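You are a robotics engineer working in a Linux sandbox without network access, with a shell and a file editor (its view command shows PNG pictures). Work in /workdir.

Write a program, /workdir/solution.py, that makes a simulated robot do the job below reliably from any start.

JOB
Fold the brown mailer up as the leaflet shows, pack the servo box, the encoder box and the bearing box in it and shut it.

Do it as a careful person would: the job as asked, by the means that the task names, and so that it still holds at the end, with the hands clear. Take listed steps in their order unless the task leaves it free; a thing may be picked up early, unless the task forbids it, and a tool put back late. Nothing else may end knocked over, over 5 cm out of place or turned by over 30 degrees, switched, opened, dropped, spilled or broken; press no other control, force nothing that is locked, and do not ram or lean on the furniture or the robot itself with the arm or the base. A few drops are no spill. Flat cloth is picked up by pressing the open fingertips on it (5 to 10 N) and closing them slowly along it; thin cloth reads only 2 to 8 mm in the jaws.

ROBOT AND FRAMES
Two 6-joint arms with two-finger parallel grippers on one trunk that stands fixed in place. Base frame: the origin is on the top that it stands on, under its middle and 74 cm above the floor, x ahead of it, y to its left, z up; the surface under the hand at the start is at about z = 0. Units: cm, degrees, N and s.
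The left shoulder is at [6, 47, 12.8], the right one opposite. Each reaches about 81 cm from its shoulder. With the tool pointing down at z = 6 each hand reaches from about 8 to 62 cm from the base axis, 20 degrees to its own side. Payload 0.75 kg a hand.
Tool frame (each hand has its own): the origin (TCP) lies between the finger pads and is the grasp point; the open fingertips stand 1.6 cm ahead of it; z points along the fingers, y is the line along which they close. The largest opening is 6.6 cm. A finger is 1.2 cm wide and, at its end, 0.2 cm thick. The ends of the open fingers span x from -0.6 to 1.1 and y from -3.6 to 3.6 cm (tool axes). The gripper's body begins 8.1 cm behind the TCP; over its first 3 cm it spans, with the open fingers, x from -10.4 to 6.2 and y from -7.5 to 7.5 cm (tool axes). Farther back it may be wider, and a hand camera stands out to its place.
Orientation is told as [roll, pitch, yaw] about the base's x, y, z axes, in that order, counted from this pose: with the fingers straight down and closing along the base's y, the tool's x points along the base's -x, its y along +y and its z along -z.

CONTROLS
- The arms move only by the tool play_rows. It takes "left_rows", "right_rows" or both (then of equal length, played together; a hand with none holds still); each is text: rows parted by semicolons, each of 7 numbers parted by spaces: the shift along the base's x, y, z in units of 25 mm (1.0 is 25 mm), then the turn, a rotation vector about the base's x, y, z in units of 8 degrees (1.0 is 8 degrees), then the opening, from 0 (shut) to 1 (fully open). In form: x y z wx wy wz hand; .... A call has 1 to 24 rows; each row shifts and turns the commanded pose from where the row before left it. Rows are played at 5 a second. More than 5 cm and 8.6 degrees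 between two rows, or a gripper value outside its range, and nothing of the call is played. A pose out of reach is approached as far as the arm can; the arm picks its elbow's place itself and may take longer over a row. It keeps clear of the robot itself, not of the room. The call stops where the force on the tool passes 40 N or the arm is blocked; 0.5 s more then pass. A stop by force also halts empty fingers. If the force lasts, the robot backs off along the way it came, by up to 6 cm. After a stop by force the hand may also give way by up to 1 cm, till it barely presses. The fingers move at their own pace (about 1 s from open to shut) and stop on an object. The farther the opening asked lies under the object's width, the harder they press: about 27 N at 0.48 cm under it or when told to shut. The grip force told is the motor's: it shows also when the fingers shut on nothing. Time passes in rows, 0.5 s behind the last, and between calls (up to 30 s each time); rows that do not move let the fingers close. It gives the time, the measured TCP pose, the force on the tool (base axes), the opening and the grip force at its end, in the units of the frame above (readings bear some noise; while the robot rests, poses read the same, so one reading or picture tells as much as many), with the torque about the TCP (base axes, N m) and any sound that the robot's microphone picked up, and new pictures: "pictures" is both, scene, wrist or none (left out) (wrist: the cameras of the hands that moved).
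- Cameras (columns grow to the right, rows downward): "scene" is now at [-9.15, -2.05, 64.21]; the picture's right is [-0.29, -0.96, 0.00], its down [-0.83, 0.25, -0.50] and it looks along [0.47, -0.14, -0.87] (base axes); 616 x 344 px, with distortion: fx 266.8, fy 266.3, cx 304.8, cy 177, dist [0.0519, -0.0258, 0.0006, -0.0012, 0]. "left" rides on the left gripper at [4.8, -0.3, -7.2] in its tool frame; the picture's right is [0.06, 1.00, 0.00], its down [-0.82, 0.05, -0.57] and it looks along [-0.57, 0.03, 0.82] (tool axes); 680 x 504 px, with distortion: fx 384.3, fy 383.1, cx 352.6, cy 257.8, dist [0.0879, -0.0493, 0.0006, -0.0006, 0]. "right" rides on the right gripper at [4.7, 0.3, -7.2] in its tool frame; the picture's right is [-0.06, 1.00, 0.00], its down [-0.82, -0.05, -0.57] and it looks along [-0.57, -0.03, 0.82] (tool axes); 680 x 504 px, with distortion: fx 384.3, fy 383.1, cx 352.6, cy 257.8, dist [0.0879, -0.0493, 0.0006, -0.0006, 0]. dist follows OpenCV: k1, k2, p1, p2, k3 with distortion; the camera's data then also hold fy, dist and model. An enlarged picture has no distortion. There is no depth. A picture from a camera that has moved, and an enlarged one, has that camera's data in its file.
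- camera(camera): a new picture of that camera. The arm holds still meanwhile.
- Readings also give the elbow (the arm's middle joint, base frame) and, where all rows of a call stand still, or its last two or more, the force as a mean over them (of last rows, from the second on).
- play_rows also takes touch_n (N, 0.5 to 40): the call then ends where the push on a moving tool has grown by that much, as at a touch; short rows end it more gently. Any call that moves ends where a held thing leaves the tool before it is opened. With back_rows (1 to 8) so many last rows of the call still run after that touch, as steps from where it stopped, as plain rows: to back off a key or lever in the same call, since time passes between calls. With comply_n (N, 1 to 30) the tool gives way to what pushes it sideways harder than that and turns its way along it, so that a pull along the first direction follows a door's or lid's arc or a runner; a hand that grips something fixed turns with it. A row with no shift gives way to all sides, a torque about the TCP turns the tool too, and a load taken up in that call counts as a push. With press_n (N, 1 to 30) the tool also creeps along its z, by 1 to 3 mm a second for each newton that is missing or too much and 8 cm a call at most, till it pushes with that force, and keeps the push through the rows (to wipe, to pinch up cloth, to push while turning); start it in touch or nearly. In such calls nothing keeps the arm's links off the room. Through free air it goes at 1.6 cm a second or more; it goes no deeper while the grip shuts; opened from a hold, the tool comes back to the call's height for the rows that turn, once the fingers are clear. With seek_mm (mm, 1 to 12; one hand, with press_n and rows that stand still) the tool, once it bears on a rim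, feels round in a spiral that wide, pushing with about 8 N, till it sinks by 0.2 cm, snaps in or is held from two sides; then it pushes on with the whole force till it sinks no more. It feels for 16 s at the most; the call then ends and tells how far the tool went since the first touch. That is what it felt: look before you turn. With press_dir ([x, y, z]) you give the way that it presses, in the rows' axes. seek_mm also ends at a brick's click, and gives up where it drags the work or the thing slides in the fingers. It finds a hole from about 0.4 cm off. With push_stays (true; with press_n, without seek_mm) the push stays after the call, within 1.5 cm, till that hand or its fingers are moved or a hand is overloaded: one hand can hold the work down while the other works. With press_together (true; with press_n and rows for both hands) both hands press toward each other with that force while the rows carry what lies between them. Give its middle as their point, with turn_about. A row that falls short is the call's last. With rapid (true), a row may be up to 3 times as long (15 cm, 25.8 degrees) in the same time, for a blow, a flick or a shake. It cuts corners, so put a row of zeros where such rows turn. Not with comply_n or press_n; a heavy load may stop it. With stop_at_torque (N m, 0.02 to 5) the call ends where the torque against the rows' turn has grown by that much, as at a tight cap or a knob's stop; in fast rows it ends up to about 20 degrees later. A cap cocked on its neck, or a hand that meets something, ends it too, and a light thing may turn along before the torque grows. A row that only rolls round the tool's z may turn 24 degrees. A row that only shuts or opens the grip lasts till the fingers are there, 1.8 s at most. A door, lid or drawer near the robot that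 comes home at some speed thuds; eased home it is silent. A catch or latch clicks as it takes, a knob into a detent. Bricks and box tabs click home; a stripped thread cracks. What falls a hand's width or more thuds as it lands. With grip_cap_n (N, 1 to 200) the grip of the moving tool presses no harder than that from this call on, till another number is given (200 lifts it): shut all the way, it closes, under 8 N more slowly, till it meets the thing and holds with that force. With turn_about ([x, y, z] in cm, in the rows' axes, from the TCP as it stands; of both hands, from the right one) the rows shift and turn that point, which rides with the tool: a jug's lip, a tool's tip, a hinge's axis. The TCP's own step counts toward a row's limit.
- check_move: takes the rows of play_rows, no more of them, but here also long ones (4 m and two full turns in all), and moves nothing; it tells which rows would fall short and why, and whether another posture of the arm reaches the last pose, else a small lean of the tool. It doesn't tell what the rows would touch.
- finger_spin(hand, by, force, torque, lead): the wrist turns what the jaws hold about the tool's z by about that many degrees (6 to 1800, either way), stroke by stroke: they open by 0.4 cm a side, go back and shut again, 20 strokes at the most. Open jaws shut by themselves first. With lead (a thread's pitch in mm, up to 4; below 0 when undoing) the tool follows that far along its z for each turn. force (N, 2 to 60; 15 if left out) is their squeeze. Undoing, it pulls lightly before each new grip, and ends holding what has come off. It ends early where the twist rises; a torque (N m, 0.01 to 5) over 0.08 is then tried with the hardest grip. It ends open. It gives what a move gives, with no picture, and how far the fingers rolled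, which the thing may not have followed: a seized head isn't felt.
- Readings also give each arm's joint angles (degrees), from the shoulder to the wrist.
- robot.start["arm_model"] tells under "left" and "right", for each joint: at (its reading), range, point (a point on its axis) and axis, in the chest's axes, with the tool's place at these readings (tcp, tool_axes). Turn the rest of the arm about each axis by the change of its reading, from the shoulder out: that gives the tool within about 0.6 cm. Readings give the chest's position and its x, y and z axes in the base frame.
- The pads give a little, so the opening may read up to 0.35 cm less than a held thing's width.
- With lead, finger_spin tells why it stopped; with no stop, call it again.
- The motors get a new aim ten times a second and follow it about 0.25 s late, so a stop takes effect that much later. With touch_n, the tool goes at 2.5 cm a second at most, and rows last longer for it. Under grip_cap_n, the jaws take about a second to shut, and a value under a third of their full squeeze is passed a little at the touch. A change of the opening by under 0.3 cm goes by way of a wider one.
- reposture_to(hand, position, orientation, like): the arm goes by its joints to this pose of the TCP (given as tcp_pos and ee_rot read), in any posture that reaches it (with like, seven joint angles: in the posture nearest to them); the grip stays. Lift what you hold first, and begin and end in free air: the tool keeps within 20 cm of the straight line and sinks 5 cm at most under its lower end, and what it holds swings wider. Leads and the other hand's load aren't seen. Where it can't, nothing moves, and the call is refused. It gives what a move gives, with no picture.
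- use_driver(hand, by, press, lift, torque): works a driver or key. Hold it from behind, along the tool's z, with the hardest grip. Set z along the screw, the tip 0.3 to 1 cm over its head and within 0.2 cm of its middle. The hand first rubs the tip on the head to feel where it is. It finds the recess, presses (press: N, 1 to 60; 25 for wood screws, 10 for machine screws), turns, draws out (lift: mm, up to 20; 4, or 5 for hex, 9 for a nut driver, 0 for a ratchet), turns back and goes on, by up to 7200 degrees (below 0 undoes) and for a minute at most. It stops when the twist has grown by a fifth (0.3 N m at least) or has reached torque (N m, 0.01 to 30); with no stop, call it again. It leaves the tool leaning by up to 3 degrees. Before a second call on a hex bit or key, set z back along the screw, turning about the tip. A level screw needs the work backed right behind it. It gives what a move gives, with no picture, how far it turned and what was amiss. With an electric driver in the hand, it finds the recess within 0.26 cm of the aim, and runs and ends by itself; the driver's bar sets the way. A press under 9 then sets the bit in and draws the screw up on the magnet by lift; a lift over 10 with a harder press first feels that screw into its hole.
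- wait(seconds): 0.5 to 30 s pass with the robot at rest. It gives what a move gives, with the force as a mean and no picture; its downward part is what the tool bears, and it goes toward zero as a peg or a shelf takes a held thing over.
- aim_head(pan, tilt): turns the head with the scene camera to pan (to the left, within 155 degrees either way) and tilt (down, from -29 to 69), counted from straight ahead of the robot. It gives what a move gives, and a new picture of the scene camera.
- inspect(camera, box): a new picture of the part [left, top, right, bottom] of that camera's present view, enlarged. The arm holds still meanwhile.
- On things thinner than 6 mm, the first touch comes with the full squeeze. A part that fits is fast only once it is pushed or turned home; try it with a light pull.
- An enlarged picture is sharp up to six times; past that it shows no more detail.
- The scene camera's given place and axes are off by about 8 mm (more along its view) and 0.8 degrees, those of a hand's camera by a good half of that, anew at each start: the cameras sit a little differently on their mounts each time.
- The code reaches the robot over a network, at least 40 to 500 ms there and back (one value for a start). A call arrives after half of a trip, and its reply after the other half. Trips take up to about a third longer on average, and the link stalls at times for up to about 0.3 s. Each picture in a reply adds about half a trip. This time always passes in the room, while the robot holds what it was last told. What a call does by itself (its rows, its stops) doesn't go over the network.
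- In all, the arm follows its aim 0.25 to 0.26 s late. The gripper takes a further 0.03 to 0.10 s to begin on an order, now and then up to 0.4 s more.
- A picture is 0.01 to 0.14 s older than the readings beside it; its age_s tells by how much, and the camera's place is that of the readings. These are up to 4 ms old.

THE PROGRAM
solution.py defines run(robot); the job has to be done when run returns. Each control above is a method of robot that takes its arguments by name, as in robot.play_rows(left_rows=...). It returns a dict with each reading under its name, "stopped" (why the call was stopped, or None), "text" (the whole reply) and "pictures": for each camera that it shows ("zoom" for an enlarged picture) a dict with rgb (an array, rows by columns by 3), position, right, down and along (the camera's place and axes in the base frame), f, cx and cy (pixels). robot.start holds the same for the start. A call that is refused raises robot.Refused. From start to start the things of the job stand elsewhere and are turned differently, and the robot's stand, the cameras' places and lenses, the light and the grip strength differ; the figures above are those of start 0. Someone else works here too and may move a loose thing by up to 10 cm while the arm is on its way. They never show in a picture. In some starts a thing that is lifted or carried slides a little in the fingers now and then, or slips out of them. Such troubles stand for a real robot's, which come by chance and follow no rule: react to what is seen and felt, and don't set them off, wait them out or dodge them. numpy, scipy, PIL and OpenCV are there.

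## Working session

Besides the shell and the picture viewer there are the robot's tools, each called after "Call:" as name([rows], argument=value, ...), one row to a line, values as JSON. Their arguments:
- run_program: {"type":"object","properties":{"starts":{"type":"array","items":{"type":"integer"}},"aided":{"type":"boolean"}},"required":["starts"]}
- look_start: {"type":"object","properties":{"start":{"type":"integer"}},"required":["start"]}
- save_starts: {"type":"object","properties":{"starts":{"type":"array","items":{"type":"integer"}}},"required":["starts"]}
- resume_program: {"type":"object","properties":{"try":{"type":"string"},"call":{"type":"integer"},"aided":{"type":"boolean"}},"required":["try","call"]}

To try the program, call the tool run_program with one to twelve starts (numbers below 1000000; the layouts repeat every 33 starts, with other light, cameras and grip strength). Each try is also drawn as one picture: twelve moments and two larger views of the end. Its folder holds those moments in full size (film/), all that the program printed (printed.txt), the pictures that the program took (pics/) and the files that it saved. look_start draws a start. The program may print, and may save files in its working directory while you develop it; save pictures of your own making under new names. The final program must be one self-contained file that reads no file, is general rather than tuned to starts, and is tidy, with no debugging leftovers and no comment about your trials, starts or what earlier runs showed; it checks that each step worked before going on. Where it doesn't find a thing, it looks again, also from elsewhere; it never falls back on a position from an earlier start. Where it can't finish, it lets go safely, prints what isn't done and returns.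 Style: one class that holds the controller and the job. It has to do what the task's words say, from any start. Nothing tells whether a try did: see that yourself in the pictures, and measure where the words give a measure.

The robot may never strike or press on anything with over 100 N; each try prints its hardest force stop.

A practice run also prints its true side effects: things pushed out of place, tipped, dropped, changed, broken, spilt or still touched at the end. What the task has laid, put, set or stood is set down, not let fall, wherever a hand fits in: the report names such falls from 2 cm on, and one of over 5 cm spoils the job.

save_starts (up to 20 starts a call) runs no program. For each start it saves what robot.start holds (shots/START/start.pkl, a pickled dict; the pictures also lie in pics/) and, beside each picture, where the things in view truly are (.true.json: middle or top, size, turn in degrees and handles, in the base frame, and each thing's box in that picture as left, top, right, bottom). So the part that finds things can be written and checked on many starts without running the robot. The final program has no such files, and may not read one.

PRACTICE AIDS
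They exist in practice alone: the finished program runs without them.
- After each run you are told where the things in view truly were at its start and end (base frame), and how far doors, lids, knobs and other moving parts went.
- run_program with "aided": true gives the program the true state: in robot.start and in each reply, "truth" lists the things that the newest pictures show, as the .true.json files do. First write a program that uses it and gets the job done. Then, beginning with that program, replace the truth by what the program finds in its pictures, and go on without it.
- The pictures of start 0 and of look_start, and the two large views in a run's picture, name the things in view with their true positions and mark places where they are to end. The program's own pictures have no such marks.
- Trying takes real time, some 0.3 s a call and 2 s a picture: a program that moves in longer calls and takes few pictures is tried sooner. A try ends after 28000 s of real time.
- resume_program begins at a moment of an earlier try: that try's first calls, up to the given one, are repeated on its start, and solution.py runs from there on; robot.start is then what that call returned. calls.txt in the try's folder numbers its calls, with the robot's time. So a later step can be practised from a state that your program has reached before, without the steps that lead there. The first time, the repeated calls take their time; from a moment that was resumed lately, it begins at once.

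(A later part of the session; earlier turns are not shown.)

```bash
cd /workdir && sed -n 225,285p src/40_skills.py; echo ------; diff old/src6/40_skills.py src/40_skills.py; cat /tmp/ear2.py; cat /tmp/mend.py
```

```text
        self.state["left back ear"] = 20
        self.pin("right", (0, 4), leaning(self.way(0.55, -0.45, 0.7), self.way(1, 0.5, 0)), 3)
        self.move("left", self.fork_pose(14), step=0.7)
        self.move("left", *map(self.fork_pose, steps(14, 120, 5)), step=1)
        self.call("wait", seconds=20)
        self.move("left", *map(self.fork_pose, steps(120, 52, 10)), step=1.5)
        tip = self.goal("left")[0]
        self.move("left", tip + self.way(0, 12, 1.5), tip + self.way(-6, 16, 8), free=True)
        self.back_out("right", 3)

    def back_wall_pose(self, angle):
        """The shut left hand behind the back wall."""
        *shaft, housing, y = between(angle, (52, -0.25, 0.95, 0.2, -0.2, 9.3), (65, -0.3, 0.94, 0.15, -0.3, 9.3),
                                     (78, -0.4, 0.9, 0.15, -0.5, 9.3), (90, -0.55, 0.8, 0.2, -0.5, 9),
                                     (100, -0.65, 0.7, 0.3, -0.3, 6), (112, -0.65, 0.65, 0.4, 0, 2),
                                     (140, -0.55, 0.62, 0.55, 0, 2))
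        return self.round_crease("back", 6.5, angle, y), leaning(self.way(*shaft), self.way(housing, 0, 1)), 0

    def fold_back_wall(self, angle):
        """Folds the raised back wall far over, from behind."""
        if self.state["x"] > self.edge - 7.5:
            self.drag(*between(self.edge, (33, 24.3, -11, -12), (41, 31.3, -17, -2)))
        self.pin("right", (2.5, -16), self.slant("right", 80, 48, 30), 4)
        start = min(self.state["back"] - 10, 58)
        tip, tool, _ = self.back_wall_pose(start)
        self.go("left", tip + self.way(-3, 13, 2), tool, 0, bend=-1)
        self.move("left", tip + self.way(-3, 10, 0.5), free=True)
        self.move("left", tip + self.way(-2, 5, 0.5), tip, step=1.5)
        self.overfold("left", self.back_wall_pose, start, angle, 30, "back")
        tip = self.goal("left")[0]
        self.move("left", tip + self.way(-2.5, 3, 0), tip + self.way(-4, 10, 0), tip + self.way(-3, 16, 3), free=True)

    def front_wall_pose(self, angle):
        """The shut right hand before the front wall."""
        shaft = between(angle, (80, 0.5, -0.7, 0.52), (100, 0.45, -0.6, 0.66))
        return self.round_crease("front", 5.6, angle, 8.5), leaning(self.way(*shaft), self.way(0, 1, 1)), 0

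    def fold_front_wall(self, angle):
        """Hooks the front wall from below where it overhangs the table, and folds it far over."""
        self.pin("left", (-1.5, 16.3), self.slant("left", 85, 58, 90), 5)
        start = max(self.state["front"] - 25, 0)
        tip, tool, _ = self.front_wall_pose(start)
        if start < 15:
            self.go("right", self.at(15.8, 8.5, 8), tool, 0)
            self.move("right", self.at(15.8, 8.5, 0), self.at(15.3, 8.5, -2.8), free=True)
            self.move("right", self.at(12.6, 8.5, -2.5), self.at(12.3, 8.5, 0), step=0.5)
        else:
            self.go("right", tip + self.way(4, -2, 3), tool, 0)
        self.overfold("right", self.front_wall_pose, start, angle, 30, "front")
        self.back_out("right", 8)

    def raise_walls(self):
        """Step 2 of the leaflet: the back wall and the front wall stand up."""
        def measure_back(expected):
            ears = {f"{hand} back ear": (-15, 15) if expected > 70 else (3, 4) for hand in HANDS}
            self.locate({"back": (expected, 20), **ears}, [dict(back=angle) for angle in (0, 25, 45, 65, 80, 100)])

        def measure_front():
            ears = {f"{hand} front ear": (-20, 15) for hand in HANDS}
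            self.locate({"front": (88, 20), **ears}, [dict(front=angle) for angle in (0, 30, 55, 75, 100)],
                        "right", self.at(6, -7, 3))
------
133,137c133,139
<         self.stand_by("left")
<         if self.arms["right"].pressing:
<             self.back_out("right")
<         tool = leaning(self.way(0, -sin(22), cos(22)), self.way(0, 1, 0))
<         grip = self.at(WALL_X, -1 if self.state["right wing"] > 30 else -4, 3.8)
---
>         hand = "left" if self.state["y"] > 7 else "right"
>         side = SIDES[hand]
>         self.stand_by(OTHER[hand])
>         if self.arms[hand].pressing:
>             self.back_out(hand)
>         tool = leaning(self.way(0, side * sin(22), cos(22)), self.way(0, -side, 0))
>         grip = self.at(WALL_X, side * (1 if self.state[f"{hand} wing"] > 30 else 4), 3.8)
139,143c141,145
<         self.go("right", above + 3.5 * Z, tool, 4.5)
<         self.move("right", above, free=True)
<         self.move("right", grip, step=1)
<         self.move("right", (grip, tool, 0))
<         if not 0.05 < self.arms["right"].opening < 0.8:
---
>         self.go(hand, above + 3.5 * Z, tool, 4.5)
>         self.move(hand, above, free=True)
>         self.move(hand, grip, step=1)
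>         self.move(hand, (grip, tool, 0))
>         if not 0.05 < self.arms[hand].opening < 0.8:
149c151
<         self.move("right", (grip, rot @ tool), step=1)
---
>         self.move(hand, (grip, rot @ tool), step=1)
151,153c153,155
<         self.move("right", (None, None, 4))
<         self.move("right", grip + 6 * Z, grip + self.way(2, 0, 8), step=1.5)
<         self.stand_by("right")
---
>         self.move(hand, (None, None, 4))
>         self.move(hand, grip + 6 * Z, grip + self.way(2, 0, 8), step=1.5)
>         self.stand_by(hand)
301c303
<         leans, start = self.state[wall], min(self.state[name], 0) - 24
---
>         leans, start = self.state[wall], min(self.state[name], 0)
311,313c313,314
<         outward = self.way(-ahead * sin(start + 24), side * cos(start + 24), 0)
<         self.go(hand, tip + 4 * outward + 8 * Z, tool, 0)
<         self.move(hand, tip + 4 * outward + Z, tip + 3 * outward, free=True)
---
>         self.go(hand, tip + self.way(4 * ahead, 2 * side, 8), tool, 0)
>         self.move(hand, tip + self.way(4 * ahead, 0, 1), tip + self.way(3.5 * ahead, 0, 0), free=True)
325,327c326,328
<         """Measures the walls and the ears at one end of the mailer."""
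<         ears = [f"{hand} {wall} ear" for wall in WALLS]
<         angles = {name: (self.state[name], 10 if name in WALLS else 20) for name in (*WALLS, *ears)}
---
>         """Measures the walls and the ears at one end of the mailer, and the lid's wing above them."""
>         ears, wing = [f"{hand} {wall} ear" for wall in WALLS], f"{hand} wing"
>         angles = {name: (self.state[name], 20 if name in ears else 10) for name in (*WALLS, *ears, wing)}
328a330
>         guesses += [{wing: 0}, {wing: 60, "back": 72}, {wing: 60, "back": 88}]
368c370
<         """One finger keeps the outer wall upright while the other turns the inner wall over by an angle."""
---
>         """One finger turns the inner wall over by an angle. The other gets below the top and backs the outer wall."""
371,372c373,375
<         elevation = np.interp(angle, (0, 45, 90, 120, 135), (14, 32, 62, 84, 90))
<         opening = np.clip((11 - inner[0]) / sin(elevation), 0, 6.5)
---
>         elevation, outer = between(angle, (0, 14, 12), (30, 26, 12), (45, 32, 11), (90, 62, 11), (120, 84, 11),
>                                    (135, 90, 11))
>         opening = np.clip((outer - inner[0]) / sin(elevation), 0, 6.5)
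386a390,397
>         tip, tool, opening = self.roll_pose(hand, 0)
>         self.move(hand, (tip + self.way(0, 1.5 * side, 0), tool, opening), STAY, STAY, step=1)
> 
>     def prop_side(self, hand):
>         """Pushes a side wall that has sprung back half rolled upright again, by its outer wall."""
>         side = SIDES[hand]
>         self.go(hand, self.at(1, 21.5 * side, 8), self.slant(hand, 90, 14, 90), FULL_OPENING)
>         self.move(hand, self.at(1, 18 * side, 7.2), self.at(1, 10.6 * side, 7.2), step=0.7)
393,397c404,406
<         rolled = self.state[f"{hand} top"] + self.state[f"{hand} inner"]
<         start = min(rolled - 40, 90) if rolled > 50 else 0
<         tip, tool, opening = self.roll_pose(hand, start)
<         if start:
<             self.go(hand, tip + self.way(0, 9 * side, 1), tool, opening)
---
>         bent = self.state[f"{hand} top"] + self.state[f"{hand} inner"] > 25
>         if bent:
>             self.prop_side(hand)
400,401c409
<             self.move(hand, (tip + self.way(0, 1.5 * side, 0), tool, opening), STAY, step=1)
<         self.move(hand, tip, *(self.roll_pose(hand, angle) for angle in steps(start, 145, 5)), step=1)
---
>         self.move(hand, *(self.roll_pose(hand, angle) for angle in range(30 if bent else 0, 146, 5)), step=1)
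self=d; hand='left'; wall='back'; name='left back ear'; side=1; ahead=-1
O={k:eval(v) for k,v in OPT.items() if k not in('do','resume')}
self.state['x']+=O.get('dx',0); self.state['y']+=O.get('dy',0)
leans,ear0=self.state[wall],min(self.state[name],0)
def pose_at(angle):
    state={**self.state,name:angle,wall:np.interp(angle,(0,40,100,150),(leans,90,90,84))}
    height,radius,el,roll=between(angle,*O['t'])
    tool=self.slant(hand,np.interp(angle,(-60,-20,20,90,150),O.get('B',(92,92,90,82,62))),el,roll)
    return on_panel(state,name,ahead*(WALL_X+height),side*(EAR_Y+radius),-0.7),tool,0
T0=dict(self.true)
def rep(a):
    T=self.true; return '%d:%.0f/%.0f'%(a,T[name],T['back'])+('(dx%.1f)'%(T['x']-T0['x']) if abs(T['x']-T0['x'])>.15 else '')
out=[]
if O.get('old'):
    start=ear0-24; tip,tool,_=pose_at(start); o=self.way(-ahead*sin(ear0),side*cos(ear0),0)
    self.go(hand,tip+4*o+8*Z,tool,0); self.move(hand,tip+4*o+Z,tip+3*o,free=True)
else:
    start=ear0; tip,tool,_=pose_at(start)
    self.go(hand,tip+self.way(4*ahead,2*side,8),tool,0); self.move(hand,tip+self.way(4*ahead,0,1),tip+self.way(3.5*ahead,0,0),free=True)
self.move(hand,tip,step=1); out.append(rep(start))
try:
    for a in steps(start,60,9):
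        self.move(hand,pose_at(a),step=1); out.append(rep(a))
        if abs(self.true['x']-T0['x'])>.7: break
finally: print(' '.join(out),'wing %.0f'%self.true['left wing'])
exec(open('/workdir/tools/lib.py').read())
for r in sys.argv[1:]:
    R=Run(r+'/'); L=R.log
    for i,e in enumerate(L):
        if e['who'][:2]==['look','peer'] and 'measure_end' in e['who']+L[i+1]['who'] or e['who'][:2]==['look','peer'] and L[i+1]['who'][:2]==['look','look_at'] and abs(e['true'].get('front',0)-88)<12 and e['true'].get('right outer',0)<5 and e['true'].get('back',0)>60 and e['state']['left front ear']!=-20:
            h=e['args']['camera']; J=R.job(e['n']); v1=R.view(J,e)[0]; J2=R.job(e['n']+1); v2=R.view(J2,L[i+1])[0]
            J.peer=lambda *a:v1; J.look_at=lambda *a:v2; J.look=lambda *a:v2; t=time.time()
            try: J.measure_end(h)
            except RuntimeError as x: print(x)
            T={**J.state,**e['true'],**L[i+1]['true']}; old=R.next_state(e['n']+1)
            print(r,e['n'],h[0],' '.join('%s %.0f(%+.0f/%+.0f)'%(k.replace(h+' ',''),T[k],J.state[k]-T[k],old[k]-T[k]) for k in ('back','front',h+' back ear',h+' front ear',h+' wing')),'xy %.1f %.1f / %.1f %.1f'%(J.state['x']-T['x'],J.state['y']-T['y'],old['x']-T['x'],old['y']-T['y']),'%.0fs'%(time.time()-t),flush=True)
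```

```bash
cd /workdir && cat src/50_boxes.py src/90_run.py; cat src/00_head.py
```

```text
    # ---------------------------------------------------------------- the small boxes

    def find_box(self, name, view):
        """Finds a small box on the table: in a view of it all, in an enlarged one, or else with the hands' cameras."""
        middle, half = ((self.edge - 12) / 2, 0), ((self.edge + 12) / 2, 60)
        box = self.spot_box(view, name, middle, half, least=0.35)
        if box and box.likeness < 0.7:
            box = self.spot_box(self.look_at([box.place]), name, box.place, (12, 12))
        spots = [(hand, vec(x, y * SIDES[hand], 0)) for x, y in ((28, 24), (10, 24), (28, 44)) for hand in HANDS]
        while spots and not box:
            hand, spot = spots.pop(0)
            ways = [vec(0.3, 0, 1), vec(0, 0.3, 1), vec(0, -0.3, 1), vec(0.5, -0.3 * SIDES[hand], 1)]
            box = self.spot_box(self.peer(hand, spot, ways, 34), name, middle, half)
            self.stand_by(hand)
        if not box:
            raise RuntimeError(f"the {name} is not found")
        return box

    def find_boxes(self, names):
        """Finds small boxes by their names, with the hands out of the camera's way."""
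        self.clear_hands()
        view = self.look("scene")
        return {name: self.find_box(name, view) for name in names}

    def grasp_pose(self, hand, box, leans):
        """The easiest pose for taking a box by its long sides, with the hand leaning along it."""
        tip = box.place + 0.55 * Z
        tools = [(lean, leaning(cos(lean) * Z + sin(lean) * heading + sway * np.cross(Z, heading), heading), sway)
                 for heading in (turn(Z, box.yaw + half_turn) @ X for half_turn in (0, 180))
                 for lean in leans for sway in (0, -0.14, 0.14)]
        _, tool, _ = max(tools, key=lambda t: min(self.ease(hand, tip + 2 * Z, t[1], FULL_OPENING), 3)
                         - abs(t[0]) / 60 - 4 * abs(t[2]) - np.linalg.norm(to_rotvec(t[1] @ leaning(Z, X).T)) / 400)
        return tip, tool

    def draw_out(self, hand, name, box):
        """Slides a box that lies too near an arm's base to be grasped outward, under the fingertips."""
        outward = (box.place - self.arms[hand].points[1]) * vec(1, 1, 0)
        distance, outward = np.linalg.norm(outward), unit(outward)
        box = self.spot_box(self.peer(hand, box.place, [Z + 0.6 * outward], 22), name, box.place, (12, 12))
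        if box is None:
            raise RuntimeError(f"the {name} is no longer where it was")
        place, shift = box.place + max(13.6 - distance, -0.4) * outward + 1.5 * Z, 7 * unit(outward + X)
        tools = [leaning(cos(15) * Z + sin(15) * outward, turn(Z, yaw) @ X) for yaw in range(0, 360, 45)]
        self.press({hand: (place, max(tools, key=lambda tool: self.ease(hand, place + Z, tool, 0)))}, 8, 6, give=0)
        slide = [self.goal(hand)[0] + share * shift for share in eased(24)]
        self.move(hand, *slide, sliding=True, press_n=8, press_dir=DOWN)
        self.back_out(hand, 4)
        box.place = box.place + shift
        return box

    def pick(self, hand, name, box, leans):
        """Picks a box up, looking again on the way down in case it has been moved."""
        for _ in range(4):
            tip, tool = self.grasp_pose(hand, box, leans)
            near_base = np.linalg.norm(tip - self.arms[hand].points[1]) < 23.5
            if near_base and (name in self.missed or self.ease(hand, tip + 2 * Z, tool, FULL_OPENING) < 1):
                box = self.draw_out(hand, name, box)
                tip, tool = self.grasp_pose(hand, box, leans)
            self.missed.add(name)
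            self.go(hand, tip + tool @ vec(2.5, 0, -9), tool, FULL_OPENING)
            for back in (9, 3.5):
                self.move(hand, (tip + tool @ vec(2.5 * (back > 5), 0, -back), tool), free=True)
                seen = self.spot_box(self.look(hand), name, box.place, (12, 12))
                if seen is None:
                    raise RuntimeError(f"the {name} is no longer where it was")
                twist = (seen.yaw - box.yaw + 90) % 180 - 90
                moved = np.linalg.norm(seen.place - box.place) > 2 or abs(twist) > 12
                box, tip, tool = seen, seen.place + 0.55 * Z, turn(Z, twist) @ tool
                if moved:
                    break
            if not moved:
                break
        self.move(hand, (tip - 2.5 * tool[:, 2], tool), free=True)
        self.move(hand, tip, step=0.7)
        self.move(hand, (tip, tool, 0))
        if abs(self.arms[hand].opening - BOXES[name].width) > 0.7:
            self.move(hand, (tip, tool, FULL_OPENING))
            raise RuntimeError(f"the {name} is not between the fingers")
        self.arms[hand].loaded = True
        self.missed.discard(name)
        self.move(hand, tip + 4.5 * Z, step=1.5, free=True)
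        return tool

    def set_down(self, hand, tip, spare):
        """Lowers the box in a hand to a place and opens the fingers by some way."""
        arm = self.arms[hand]
        if arm.opening < 2:
            arm.loaded = False
            raise RuntimeError("the box has slipped from the fingers")
        self.move(hand, tip + 1.2 * Z, step=1.2)
        self.move(hand, tip, step=0.4)
        arm.loaded = False
        self.move(hand, (None, None, min(arm.opening + spare, FULL_OPENING)))

    def set_down_anywhere(self, hand):
        """Puts a carried box down below the hand, or farther off if the table ends there or card is in the way."""
        arm = self.arms[hand]
        tip, tool = self.pose(hand)
        if arm.opening < 2:
            arm.loaded = False
            return
        height = 0.55
        if self.over_floor(tip, (2.5, 7)):
            height += CARD
        elif tip[2] > 3 and (tip[0] > self.edge - 4 or cdist([tip[:2]], self.rim()[:, :2]).min() < 7):
            tip = vec(24, 32 * SIDES[hand], 6)
            self.go(hand, tip, tool)
        self.set_down(hand, vec(*tip[:2], height), 0.8)

    def over_floor(self, place, half):
        """Whether a place lies over the middle of the mailer's floor, within a half length and width."""
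        return np.all(np.abs((place - self.at(0, 0, 0)) @ turn(Z, self.state["yaw"]))[:2] < half)

    def clear_table(self):
        """Moves the boxes that lie where the blank will be worked on to the table's front corners."""
        def is_aside(box):
            return box.place[0] > 17 and (box.place[1] > 38 or box.place[1] < -49)

        def move_one():
            name = max((name for name in boxes if not is_aside(boxes[name])), key=lambda name: boxes[name].place[0])
            hand = "left" if boxes[name].place[1] > 0 else "right"
            taken = [box.place for other, box in boxes.items() if other != name] + list(self.rim())
            places = [vec(x, y, 0) for x, y in PARKING_PLACES if y * SIDES[hand] > 0]
            place = max(places, key=lambda place: min(cdist([place], taken).min(), 8.5))
            tool = self.pick(hand, name, boxes[name], (0, 15, -15, 30, -30))
            heading = np.degrees(np.arctan2(tool[0, 1], -tool[1, 1]))
            turns = [turn(Z, yaw - heading) @ tool for yaw in range(0, 360, 180)]
            tool = max(turns, key=lambda axes: self.ease(hand, place + 2.5 * Z, axes, FULL_OPENING))
            self.go(hand, place + 5 * Z, tool)
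            self.set_down(hand, place + 0.55 * Z, 1.5)
            self.back_out(hand, 6)

        def measure():
            boxes.update(self.find_boxes(BOXES))
            self.locate()

        boxes = self.find_boxes(BOXES)
        self.ensure("clear the boxes away", lambda: all(map(is_aside, boxes.values())), move_one, measure, tries=7)

    def stow(self, name):
        """Picks a box up and lays it in its place on the mailer's floor, coming in under the tuck flap."""
        box, slot = self.find_boxes([name])[name], BOXES[name]
        hand = "left" if box.place[1] > self.state["y"] else "right"
        self.pick(hand, name, box, (16,))
        tool = leaning(self.way(sin(16), -sin(slot.lean), cos(16)), self.way(1, 0, 0))
        tip = self.at(0.5, slot.slot, 0.85 + 0.02 * abs(slot.lean))
        beside, over_rim = self.at(5.5, 18 * SIDES[hand], 11), self.at(5.5, 6 * SIDES[hand], 10)
        under_tuck, above = tip + self.way(1.5, 0, 9), tip + 7 * Z
        self.go(hand, beside, tool)
        if self.has_moved(1):
            raise RuntimeError("the mailer is no longer where it was")
        self.move(hand, over_rim, under_tuck, above, free=True)
        self.set_down(hand, tip, 0.8)
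        self.move(hand, above, under_tuck, step=1.5)
        self.note_packed(self.look(hand))
        self.move(hand, over_rim, beside, free=True)
        self.stand_by(hand)

    def note_packed(self, view):
        """Notes the boxes that a view shows on the mailer's floor."""
        for name in BOXES:
            box = self.spot_box(view, name, self.at(0, 0, 0), (7, 11), CARD)
            if box and self.over_floor(box.place, (5, 8.5)):
                self.packed.add(name)

    def pack(self):
        """Lays the three boxes side by side in the mailer."""
        def measure(name):
            self.locate()
            if name not in self.packed:
                ways = [self.way(0.45, 0.3, 1), self.way(0.4, 0.5, 1)]
                self.note_packed(self.peer("left", self.at(0, 0, 0), ways, 24))
                self.stand_by("left")

        self.carry(*PACKING_PLACE, within=1.5)
        self.stand_by("right")
        for name in BOXES:
            self.ensure(f"pack the {name}", lambda: name in self.packed, lambda: self.stow(name),
                        lambda: measure(name), tries=4)

    # ---------------------------------------------------------------- the job

    def prepare(self):
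        """Finds the blank and the table's edge, and brings the cameras and the arms to agree."""
        if not any(self.attempt("find the blank", lambda: (self.find_blank(), self.calibrate())) for _ in range(3)):
            raise RuntimeError("could not find the blank")

    def run(self):
        """Does the job stage by stage. Where a stage cannot be done, it lets go and tells what is left."""
        stages = [("finding the mailer", self.prepare), ("making room on the table", self.clear_table),
                  ("raising the front and back wall", self.raise_walls), ("folding the ears", self.fold_ears),
                  ("locking the side walls", self.raise_sides), ("folding the lid's flaps", self.fold_lid_flaps),
                  ("packing the boxes", self.pack), ("shutting the lid", self.shut)]
        try:
            while stages:
                stages[0][1]()
                stages.pop(0)
            self.clear_hands()
            print("The mailer is folded, packed and shut.")
        except Exception as trouble:
            print(f"Stopped, {trouble}. Not done: {', '.join(name for name, _ in stages)}.")
            self.let_go()


def run(robot):
    """Does the whole job with a robot."""
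    MailerJob(robot).run()
"""Folds a roll-end mailer from its flat blank, packs three small boxes in it and shuts it.

Flat card offers the fingers no edge to get under, so each panel is first brought over the table's
front edge. Creases spring back, so each is folded well past square and held, while the other hand
pins the mailer down. The mailer is followed in the pictures with a model of its hinged panels.

Units are cm and degrees. The mailer's own frame has its origin in the middle of the floor,
x toward the front wall (the one with the notch) and z up.
"""
import re
from types import SimpleNamespace

import cv2
import numpy as np
from scipy.optimize import least_squares
from scipy.spatial.distance import cdist
from scipy.spatial.transform import Rotation

HANDS = ("left", "right")
OTHER = {"left": "right", "right": "left"}
JOINTS = [0, 1, 3, 4, 5, 6]
FULL_OPENING = 6.6
TIP = 1.6
X, Y, Z = np.eye(3)
DOWN = [0, 0, -1]
STAY = (None, None, None)
MAST, BASE = 4.0, 15.2
FAR_EDGE = 45.0
REACH_PER_DEGREE = np.array([0.8, 0.8, 0.7, 0.3, 0.4, 0.2])
FOLDED = np.array([180, 180, 160, 180, 180, 180])

# How far each joint trails its aim: dead band, its growth with the weight's torque, and sag.
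DEAD_BAND = np.array([0.2, 0.42, 0.45, 0.32, 0.3, 0.32])
DEAD_BAND_PER_NM = np.array([0, 0.12, 0, 0, 0, 0])
SAG_PER_NM = np.array([0, 0.22, 0.08, 0.66, 0.3, 0])


def vec(*values):
    return np.array(values, float)


def unit(v):
    v = np.asarray(v, float)
    return v / np.linalg.norm(v)


def cos(degrees):
    return np.cos(np.radians(degrees))


def sin(degrees):
    return np.sin(np.radians(degrees))


def between(value, *rows):
    """Interpolates the other columns of a table by its first."""
    table = np.array(rows, float)
    return [np.interp(value, table[:, 0], column) for column in table.T[1:]]


def steps(start, end, size):
    """Even steps of about a given size that lead from a start, which is left out, to an end."""
    return np.linspace(start, end, max(int(round(abs(end - start) / size)), 1) + 1)[1:]


def eased(count):
    """Shares of a way, in so many steps, that begin and end gently."""
    return (1 - cos(steps(0, 180, 180 / count))) / 2


def skew(v):
    return np.array([[0, -v[2], v[1]], [v[2], 0, -v[0]], [-v[1], v[0], 0]])


def turn(axis, degrees):
    """Rotation matrix about a unit axis."""
    k = skew(axis)
    return np.eye(3) + sin(degrees) * k + (1 - cos(degrees)) * k @ k


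def from_rotvec(degrees):
    return Rotation.from_rotvec(degrees, degrees=True).as_matrix()


def to_rotvec(matrix):
    return Rotation.from_matrix(matrix).as_rotvec(degrees=True)


def tool_axes(along, closing):
    """Tool orientation with the fingers along one direction and closing along another."""
    z = unit(along)
    y = unit(closing - z * np.dot(closing, z))
    return np.column_stack([np.cross(y, z), y, z])


def read_axes(roll_pitch_yaw):
    return Rotation.from_euler("xyz", roll_pitch_yaw, degrees=True).as_matrix() @ np.diag([-1.0, 1, -1])


def forward(arm, q):
    """TCP, tool axes, joint points and joint axes of an arm at the joint angles q."""
    rot, shift = np.eye(3), np.zeros(3)
    points, axes = np.empty((6, 3)), np.empty((6, 3))
    for i in range(6):
        points[i], axes[i] = rot @ arm.points[i] + shift, rot @ arm.axes[i]
        rot = rot @ turn(arm.axes[i], q[i] - arm.at[i])
        shift = points[i] - rot @ arm.points[i]
    return rot @ arm.tcp + shift, rot @ arm.tool, points, axes


def inverse(arm, tcp, tool, q):
    """Joint angles near q that bring the TCP to a pose, and what is left of the error."""
    q = np.array(q, float)
    for _ in range(40):
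        place, rot, points, axes = forward(arm, q)
        error = np.r_[tcp - place, 20 * np.radians(to_rotvec(tool @ rot.T))]
        if np.linalg.norm(error) < 2e-3:
            break
        jac = np.vstack([np.cross(axes, place - points).T, 20 * axes.T])
        step = np.degrees(jac.T @ np.linalg.solve(jac @ jac.T + 0.01 * np.eye(6), error))
        q += step / max(1, np.abs(step).max() / 20)
    return q, np.linalg.norm(error)


def weight_torque(arm, q):
    """Torque (N m) of the arm's own weight about each joint."""
    tcp, tool, points, axes = forward(arm, q)
    torque = np.zeros(6)
    for centre, mass, count in ((points[2], 0.8, 2), (points[4], 0.6, 3), (tcp - 12 * tool[:, 2], 0.7, 6)):
        lever = centre - points[:count]
        torque[:count] += 0.0981 * mass * (lever[:, 0] * axes[:count, 1] - lever[:, 1] * axes[:count, 0])
    return torque
```

```bash
cd /workdir && cat src/20_motion.py; cat tools/build.py dev/logged.py
```

```text
class MailerJob:
    """The controller of both arms and the job that it does with them."""

    def __init__(self, robot):
        self.robot = robot
        self.reply = robot.start
        self.arms = {hand: self.describe_arm(hand) for hand in HANDS}
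        self.mounts = {camera: np.zeros(6) for camera in (*HANDS, "scene")}
        self.state = dict.fromkeys([*PANELS, "x", "y", "yaw"], 0.0)
        self.edge = FAR_EDGE
        self.clicks = 0
        self.packed, self.missed = set(), set()
        self.cameras = {hand: self.view(hand, robot.start["pictures"][hand]) for hand in HANDS}
        self.overview = None

    # ---------------------------------------------------------------- readings

    def describe_arm(self, hand):
        """An arm's geometry, and what the controller keeps track of for it.

        Its joints read q, are meant to be at goal, and are told to go to aim; offsets are their readings' errors.
        """
        start = self.robot.start
        model, chest = start["arm_model"][hand], np.array(start["chest position"])
        axes = np.array(model["axis"])[JOINTS]
        arm = SimpleNamespace(
            at=np.array(model["at"])[JOINTS], limits=np.array(model["range"])[JOINTS],
            points=np.array(model["point"])[JOINTS] + chest, axes=axes / np.linalg.norm(axes, axis=1)[:, None],
            tcp=np.array(model["tcp"]) + chest, tool=Rotation.from_matrix(np.array(model["tool_axes"]).T).as_matrix(),
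            offsets=np.zeros(6), opening=start[hand + "_opening"], trust=0.0, loaded=False, pressing=False, pin=None)
        arm.q = arm.at.copy()
        arm.aim = arm.q - SAG_PER_NM * weight_torque(arm, arm.q)
        arm.asked = min(arm.opening, FULL_OPENING)
        arm.goal = arm.q.copy()
        return arm

    def call(self, name, **args):
        """Calls a control and takes in the readings that come back. Any stop ends the holding hand's push."""
        try:
            reply = getattr(self.robot, name)(**args)
        except self.robot.Refused as refusal:
            raise RuntimeError(f"{name} was refused: {refusal}") from refusal
        self.clicks += str(reply.get("heard")).count("click")
        if "left_tcp_pos" not in reply:
            return reply
        self.reply, trouble = reply, reply["stopped"]
        for hand, arm in self.arms.items():
            q = np.array(reply[hand + "_joint angles"])[JOINTS]
            exact, _ = inverse(arm, np.array(reply[hand + "_tcp_pos"]), read_axes(reply[hand + "_ee_rot"]), q)
            arm.q = exact if np.abs(exact - q).max() < 0.5 else q
            arm.opening = reply[hand + "_opening"]
            if reply["stopped"]:
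                self.rest(hand)
                arm.pin = None
            elif arm.pin and hand + "_still pressing with" not in reply:
                arm.pin, trouble = None, f"the {hand} hand has lost its hold on the mailer"
        if trouble and not (name == "play_rows" and "left the tool" in trouble):
            raise RuntimeError(trouble)
        return reply

    def pose(self, hand):
        """Where the middle of the fingertips truly is, and the tool's axes."""
        arm = self.arms[hand]
        tcp, tool = forward(arm, arm.q + arm.offsets)[:2]
        return tcp + TIP * tool[:, 2], tool

    def goal(self, hand):
        """The fingertips' pose that the last move was meant to end in."""
        arm = self.arms[hand]
        tcp, tool = forward(arm, arm.goal + arm.offsets)[:2]
        return tcp + TIP * tool[:, 2], tool

    # ---------------------------------------------------------------- motion

    def line(self, hand, poses, step=2.5):
        """Joint path, with openings, along straight lines through poses.

        A pose is a place for the fingertips, or a tuple (place, axes, opening). What it leaves out stays as it is.
        """
        arm = self.arms[hand]
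        (tip, tool), opening, q = self.goal(hand), arm.asked, arm.goal + arm.offsets
        path = []
        for pose in poses:
            to_tip, to_tool, to_opening = ((pose if isinstance(pose, tuple) else (pose,)) + STAY)[:3]
            to_tip = tip if to_tip is None else np.asarray(to_tip, float)
            to_tool = tool if to_tool is None else to_tool
            opening = opening if to_opening is None else to_opening
            swing = to_rotvec(to_tool @ tool.T)
            count = int(np.ceil(max(np.linalg.norm(to_tip - tip) / step, np.linalg.norm(swing) / 5, 1e-9)))
            for share in np.arange(1, count + 1) / count:
                axes = from_rotvec(swing * share) @ tool
                q, error = inverse(arm, tip + (to_tip - tip) * share - TIP * axes[:, 2], axes, q)
                if error > 0.3 or np.any(np.abs(q - arm.offsets - arm.limits.mean(1)) > np.ptp(arm.limits, axis=1) / 2):
                    raise RuntimeError(f"the {hand} hand cannot reach {np.round(to_tip, 1)}")
                path.append((q - arm.offsets, opening))
            tip, tool = to_tip, to_tool
        return path

    def posture(self, hand, tip, tool, bend=1):
        """Joint angles that bring the fingertips to a pose, with the wrist bent down (1) or up (-1)."""
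        arm = self.arms[hand]
        for roll in (0, 90, -90):
            q, error = inverse(arm, tip - TIP * tool[:, 2], tool, vec(*arm.at[:3], roll, arm.at[4], 0))
            if sin(q[4]) * bend < 0:
                q[3:] = q[3] + 180, -q[4], q[5] + 180
            q = (q - arm.offsets + 180) % 360 - 180
            if error < 0.05 and np.all((arm.limits[:, 0] < q) & (q < arm.limits[:, 1])):
                return q
        raise RuntimeError(f"the {hand} hand cannot reach {np.round(tip, 1)}")

    def swing(self, hand, corners, opening):
        """Joint path on which all joints turn evenly from one set of angles to the next."""
        arm, path = self.arms[hand], []
        for start, end in zip(corners, corners[1:]):
            poses = [forward(arm, q)[:2] for q in np.linspace(start, end, 11)]
            pace = max(max(np.linalg.norm(b[0] - a[0]) / 3.5, np.linalg.norm(to_rotvec(b[1] @ a[1].T)) / 6.5)
                       for a, b in zip(poses, poses[1:]))
            count = int(np.ceil(max(10 * pace, np.abs(end - start).max() / 9, 1)))
            path += [(q, opening) for q in np.linspace(start, end, count + 1)[1:]]
        return path

    def room(self, hand, opening):
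        """A function that tells how far an arm at given joint angles is from everything else."""
        arm, other = self.arms[hand], self.arms[OTHER[hand]]
        rots, shifts = stacked_poses(self.state)
        lows, highs = (np.array([np.r_[pick(panel.outline, axis=0), 0] for panel in PANELS.values()])[:, None]
                       for pick in (np.min, np.max))
        others, other_radii = arm_spheres(other, other.q, other.opening)

        def clearance(q):
            centres, radii = arm_spheres(arm, q, opening)
            local = (centres - shifts[:, None]) @ rots
            card = np.linalg.norm(local - np.clip(local, lows, highs), axis=2).min(0) - CARD / 2
            table = np.hypot(np.maximum(centres[:, 0] - self.edge, 0), np.maximum(centres[:, 2] - 1, 0))
            mast = np.hypot(centres[:, 0], centres[:, 1]) - MAST
            base = np.linalg.norm(centres - arm.points[1] * vec(1, 1, 0), axis=1) - BASE
            hands = (cdist(centres, others) - other_radii).min(1)
            overhang = centres[len(HAND), 0] + 2 - self.edge if arm.loaded else -np.inf
            return min((np.min([card, table, mast, base, hands], axis=0) - radii).min(), -overhang)
        return clearance

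    def route(self, hand, end, opening):
        """Corners of a short way by the joints to the given angles that keeps clear of everything."""
        arm = self.arms[hand]
        start, clearance = arm.goal, self.room(hand, max(opening, arm.opening))
        ends = [(q, clearance(q)) for q in (start, end)]

        def length(corners):
            return np.linalg.norm(np.diff(corners, axis=0) * REACH_PER_DEGREE, axis=1).sum()

        def is_clear(a, b):
            count = int(length([a, b]) / 1.2) + 2
            for share in (0.5 + 0.618 * np.arange(count)) % 1:
                q = a + (b - a) * share
                needed = min([1.6] + [gap - 0.15 + 0.1 * length([q, at]) for at, gap in ends])
                if clearance(q) < needed or q[4] * np.sign(end[4]) < min(12, abs(start[4]), abs(end[4])):
                    return False
            return True

        random = np.random.default_rng(0)
        low, high = arm.limits[:, 0] + 3, np.minimum(arm.limits[:, 1] - 3, FOLDED)
        ways = [[start, end]]
        for spread in np.linspace(4, 30, 500):
            detour = spread * (random.normal(size=6) * vec(0.8, 0.6, 0.9, 0.6, 0.6, 0.6) - vec(0, 0.5, 0, 0, 0, 0))
            shares = random.choice([[0, 1], [0, 0], [1, 1], [0.5, 0.5], [0.2, 0.8]])
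            vias = [np.clip(start + (end - start) * share + detour, low, high) for share in set(shares)]
            ways.append([start, *sorted(vias, key=lambda q: length([start, q])), end])
        for corners in sorted(ways, key=length):
            if all(is_clear(a, b) for a, b in zip(corners, corners[1:])):
                return corners
        raise RuntimeError(f"the {hand} hand finds no free way")

    def rows(self, arm, path, sliding):
        """Rows that make the arm follow a joint path, with its sag made up for, and its lag unless it is sliding."""
        tcp, tool = forward(arm, arm.aim)[:2]
        last, rows = arm.q, []
        torque = weight_torque(arm, last)
        side = np.clip((arm.aim + SAG_PER_NM * torque - last) / (DEAD_BAND + DEAD_BAND_PER_NM * abs(torque)), -1, 1)
        lead = arm.aim + SAG_PER_NM * weight_torque(arm, arm.goal) - arm.goal
        for q, opening in path:
            torque = weight_torque(arm, q)
            side = np.clip(side + (q - last) / 0.06, -1, 1)
            aim = q + (lead if sliding else side * (DEAD_BAND + DEAD_BAND_PER_NM * abs(torque))) - SAG_PER_NM * torque
            to_tcp, to_tool = forward(arm, aim)[:2]
            shift, swing = to_tcp - tcp, to_rotvec(to_tool @ tool.T)
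            excess = max(1, np.linalg.norm(shift) / 4.9, np.linalg.norm(swing) / 8.5)
            shift, swing = shift / excess, swing / excess
            tcp, tool, last = tcp + shift, from_rotvec(swing) @ tool, q
            rows.append(" ".join(f"{v:.4f}" for v in (*shift / 2.5, *swing / 8, opening / FULL_OPENING)))
        arm.aim = inverse(arm, tcp, tool, aim)[0]
        arm.goal, arm.asked = path[-1]
        return ";".join(rows)

    def play(self, paths, free=False, sliding=False, **options):
        """Plays joint paths, one for each hand named, and goes on where card has only slid off a finger.

        In free air, what an arm misses corrects its aim.
        """
        length = max(len(path) for path in paths.values())
        paths = {hand: path + path[-1:] * (length - len(path)) for hand, path in paths.items()}
        first = 0
        while first < length:
            before = {hand: self.arms[hand].q for hand in paths}
            rows = {hand + "_rows": self.rows(self.arms[hand], path[first:first + 24], sliding)
                    for hand, path in paths.items()}
            reply = self.call("play_rows", **rows, **options)
            if reply["stopped"]:
                for hand in paths:
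                    if self.arms[hand].loaded:
                        self.arms[hand].loaded = False
                        raise RuntimeError("the box has slipped from the fingers")
                first += max(int(re.search(r"row (\d+)", reply["stopped"])[1]) - 1, 1)
                continue
            first += 24
            for hand in paths:
                arm, fell_short = self.arms[hand], any(key.startswith(hand + " hand out of reach") for key in reply)
                if fell_short and np.linalg.norm(self.pose(hand)[0] - self.goal(hand)[0]) > 2.5:
                    self.rest(hand)
                    raise RuntimeError(f"the {hand} hand falls short of its way")
                if free or fell_short:
                    moved = np.abs(arm.q - before[hand]) > 0.3
                    arm.aim += np.where(moved, (arm.q - arm.goal) * (1 - 0.7 * arm.trust), 0)
                    arm.trust = max(arm.trust, float(moved[:3].all()))

    def rest(self, hand):
        """Takes the place where an arm has come to rest as its goal."""
        arm = self.arms[hand]
        arm.aim = arm.q - SAG_PER_NM * weight_torque(arm, arm.q)
        arm.goal, arm.trust = arm.q.copy(), 0.0

    def go(self, hand, tip, tool, opening=None, bend=1):
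        """Moves through free air to a pose. The wrist bends over to its other side far from everything."""
        arm = self.arms[hand]
        end = self.posture(hand, np.asarray(tip, float), tool, bend)
        opening = arm.asked if opening is None else opening
        if end[4] * arm.q[4] < 0:
            before, after = (vec(25, -10, 115, 0, 35 * side, 0) for side in (-bend, bend))
            self.play({hand: self.swing(hand, self.route(hand, before, opening), opening)}, free=True)
            tcp, axes = forward(arm, after)[:2]
            angles = Rotation.from_matrix(axes @ np.diag([-1.0, 1, -1])).as_euler("xyz", degrees=True)
            self.call("reposture_to", hand=hand, position=tcp.tolist(), orientation=angles.tolist(),
                      like=np.insert(after, 2, 0).tolist())
            arm.aim, arm.goal, arm.trust = after, arm.q.copy(), 0.0
        self.play({hand: self.swing(hand, self.route(hand, end, opening), opening)}, free=True)

    def move(self, hand, *poses, step=2.5, free=False, **options):
        """Moves a hand along straight lines through poses, by a step at most in each row."""
        self.play({hand: self.line(hand, poses, step)}, free, **options)

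    def ease(self, hand, tip, tool, opening):
        """How comfortable a pose is for an arm: above zero it is within reach, off its limits and clear."""
        arm = self.arms[hand]
        try:
            q = self.posture(hand, tip, tool)
        except RuntimeError:
            return -np.inf
        stretch = np.linalg.norm(forward(arm, q)[2][4] - arm.points[1])
        spare = np.minimum(q - arm.limits[:, 0], np.minimum(arm.limits[:, 1], FOLDED + 4) - q).min()
        return min((56 - stretch) / 2, (q[4] - 15) / 5, spare / 5, self.room(hand, opening)(q) + 1.5)

    def back_out(self, hand, distance=9.0):
        """Takes the push off a hand and draws it back along its fingers, or else straight up."""
        arm = self.arms[hand]
        if arm.pressing:
            arm.pressing, arm.pin = False, None
            self.move(hand, *[STAY] * 6, press_n=1, press_dir=DOWN)
            self.rest(hand)
            self.move(hand, self.pose(hand)[0] + 1.5 * Z, step=0.5, free=True)
        tip, tool = self.goal(hand)
        try:
            path = self.line(hand, [tip - distance * tool[:, 2]], 1.5)
        except RuntimeError:
            path = self.line(hand, [tip + distance / 2 * Z], 1.5)
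        self.play({hand: path}, free=True)

    def stand_by(self, hand):
        """Takes a hand to its own side of the table, out of the other's way and the camera's."""
        if self.arms[hand].pressing:
            self.back_out(hand)
        tip = vec(28, 42 * SIDES[hand], 21)
        if np.linalg.norm(self.pose(hand)[0] - tip) > 3:
            self.go(hand, tip, leaning(Z, X))
"""build.py            -> final solution.py
   build.py dev [k=v]  -> with logging (resume=run:call, stop=stage number, do=python code)"""
import sys,glob
files=sorted(glob.glob('/workdir/src/*.py')); s=''.join(open(f).read() for f in files)
if len(sys.argv)>1: s+='\nOPT=%r\n'%dict(a.split('=',1) for a in sys.argv[2:])+open('/workdir/dev/logged.py').read()
compile(s,'solution.py','exec')
open('/workdir/solution.py','w').write(s)
import pickle, copy, glob, time, traceback, inspect as _ins
np.set_printoptions(precision=1, suppress=True, linewidth=200)
def true_state(truth, state):
    state = dict(state)
    for t in truth:
        if t['name'] == 'brown mailer': state.update(x=t['centre'][0], y=t['centre'][1], yaw=(t['yaw'] + 90) % 360 - 180, tilt=t['tilt'])
        elif 'now' in t:
            n = t['name'][13:].replace('lid wing', 'wing').replace('wall top', 'top').replace(' wall', '').replace('tuck flap', 'tuck')
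            state[n.replace('left', 'R').replace('right', 'left').replace('R', 'right')] = t['now']
    return state
def short(n): return n.replace('left ', 'L').replace('right ', 'R').replace(' ear', 'E')
class Logged(MailerJob):
    def __init__(self, robot):
        self.log, self.n, self.true, self.t0, self.stage, self.snaps, self.things = [], 0, {}, time.time(), 0, {}, {}
        self.out = open('trace.txt', 'w', buffering=1)
        if 'resume' in OPT:
            run, call = OPT['resume'].split(':')
            self.__dict__.update(pickle.load(open(sorted(glob.glob(f'/workdir/runs/{run}*'))[0] + '/snaps.pkl', 'rb'))[int(call)]); self.robot = robot; self.reply = robot.start; self.__dict__.setdefault('missed', set())
        else: super().__init__(robot)
        self.start = {k: v for k, v in robot.start.items() if k != 'pictures'}
    def say(self, *a): print('#%d' % self.n, *a, file=self.out)
    def snap(self):
        keep = {k: v for k, v in self.__dict__.items() if k not in ('robot', 'log', 'out', 'snaps', 't0', 'reply', 'cameras', 'overview', 'start')}
        lite = lambda v: SimpleNamespace(**{k: x for k, x in vars(v).items() if k not in ('maps', 'rgb')})
        self.snaps[self.n] = dict(copy.deepcopy(keep), cameras={h: lite(v) for h, v in self.cameras.items()}, overview=self.overview and lite(self.overview))
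    def call(self, name, **args):
        who = [f.function for f in _ins.stack(0)[1:9] if f.function not in ('call', 'play', 'move', '<lambda>', 'act', 'ensure', 'wrapped')][:2]
        robot, got, error = self.robot, [], None
        self.robot = SimpleNamespace(Refused=robot.Refused, **{name: lambda **a: (got.append(getattr(robot, name)(**a)), got[0])[1]})
        try: super().call(name, **args)
        except RuntimeError as e: error = e
        finally: self.robot = robot
        if not got: self.say('REFUSED', who, error); raise error
        r = got[0]
        self.n += 1; self.true = true_state(r.get('truth', []), self.true)
        for t in r.get('truth', []):
            if t['name'].endswith('box'): self.things[t['name']] = t
        pics = {k: dict(p, rgb=cv2.imencode('.jpg', p['rgb'][..., ::-1], [cv2.IMWRITE_JPEG_QUALITY, 97, cv2.IMWRITE_JPEG_SAMPLING_FACTOR, cv2.IMWRITE_JPEG_SAMPLING_FACTOR_444])[1]) for k, p in (r.get('pictures') or {}).items()}
        self.log.append(dict(r, n=self.n, call=name, args=args, who=who, pictures=pics, state=dict(self.state), true=dict(self.true), arms={h: (a.q, a.goal, a.opening, a.offsets.copy()) for h, a in self.arms.items()}))
        if r.get('stopped'): self.say('STOP', who, r['stopped'][8:85])
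        if r.get('heard'): self.say('HEARD', r['heard'])
        for k in r:
            if 'reach' in k or 'short' in k: self.say('SHORT', who, k[:5], str(r[k])[:70])
        if error: raise error
        return r
    def best_state(self, *a):
        r = super().best_state(*a); self.sup = r[1]; return r
    def locate(self, angles=None, *a, **k):
        try: super().locate(angles, *a, **k)
        finally:
            T = self.true; f = lambda n, p=0: '%s=%.*f' % (short(n), p, self.state[n]) + ('(%+.*f)' % (p, self.state[n] - T[n]) if n in T and abs(self.state[n] - T[n]) > (.25 if p else 1.5) else '')
            off = [f'{short(n)}!{T[n]:.0f}' for n in PANELS if n in T and n not in (angles or {}) and abs(T[n] - self.state[n]) > 9]
            self.say('  ', _ins.stack(0)[1].function[:9], f('x', 1), f('y', 1), f('yaw'), *[f(n) for n in angles or {}], *off, 'sup %.2f' % self.sup if self.sup < .85 else '', 'TILT %s' % T['tilt'] if T.get('tilt') else '')
            self.snap()
    def ensure(self, what, done, act, measure, **k):
        if 'tries' in OPT and k.get('tries', 3) < 7: k['tries'] = int(OPT['tries'])
        def wrapped():
            self.snap(); self.say(what, 't=%d real=%d' % (self.reply.get('time_s', 0), time.time() - self.t0))
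            try: act()
            except RuntimeError as e: self.say('TROUBLE', str(e)[:100], [f.name for f in traceback.extract_tb(e.__traceback__)][1:6]); raise
        super().ensure(what, done, wrapped, measure, **k)
    def calibrate(self):
        super().calibrate(); ok = True; T = self.true
        self.say('calibrated', ok, 'edge %.1f' % self.edge, vec(*(self.state[k] - T.get(k, 0) for k in ('x', 'y', 'yaw'))), *[a.offsets for a in self.arms.values()], 'real=%d' % (time.time() - self.t0)); return ok
    def spot_box(self, view, name, *a, **k):
        b = super().spot_box(view, name, *a, **k); t = self.things.get(name)
        if b and t and (np.linalg.norm(b.place[:2] - t['centre'][:2]) > (1.5 if view.camera == 'scene' else .9) or abs((b.yaw - t['yaw'] + 180) % 360 - 180) > 5 or b.likeness < .62): self.say('  ', name, view.camera, 'err', b.place[:2] - t['centre'][:2], (b.yaw - t['yaw'] + 180) % 360 - 180, 'like %.2f' % b.likeness)
        return b
for k, name in enumerate(('prepare', 'clear_table', 'raise_walls', 'fold_ears', 'raise_sides', 'fold_lid_flaps', 'pack', 'shut')):
    def stage(self, k=k, name=name):
        if k < self.stage or k > int(OPT.get('stop', 99)): return
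        self.stage = k; self.snap(); self.say('==', k, name); getattr(MailerJob, name)(self)
    setattr(Logged, name, stage)
def run(robot):
    d = Logged(robot)
    try:
        if 'do' in OPT: exec(open(OPT['do']).read(), dict(globals(), d=d))
        else: d.run()
    except BaseException: d.say('CRASH', traceback.format_exc()[-900:]); raise
    finally:
        d.say('END', ' '.join('%s=%.0f' % (short(n), v) for n, v in d.true.items()), 'real=%d cpu=%d mem=%d' % (time.time() - d.t0, time.process_time(), __import__('resource').getrusage(0).ru_maxrss / 1024))
        pickle.dump(d.snaps, open('snaps.pkl', 'wb')); pickle.dump(d.log, open('log.pkl', 'wb'))
```

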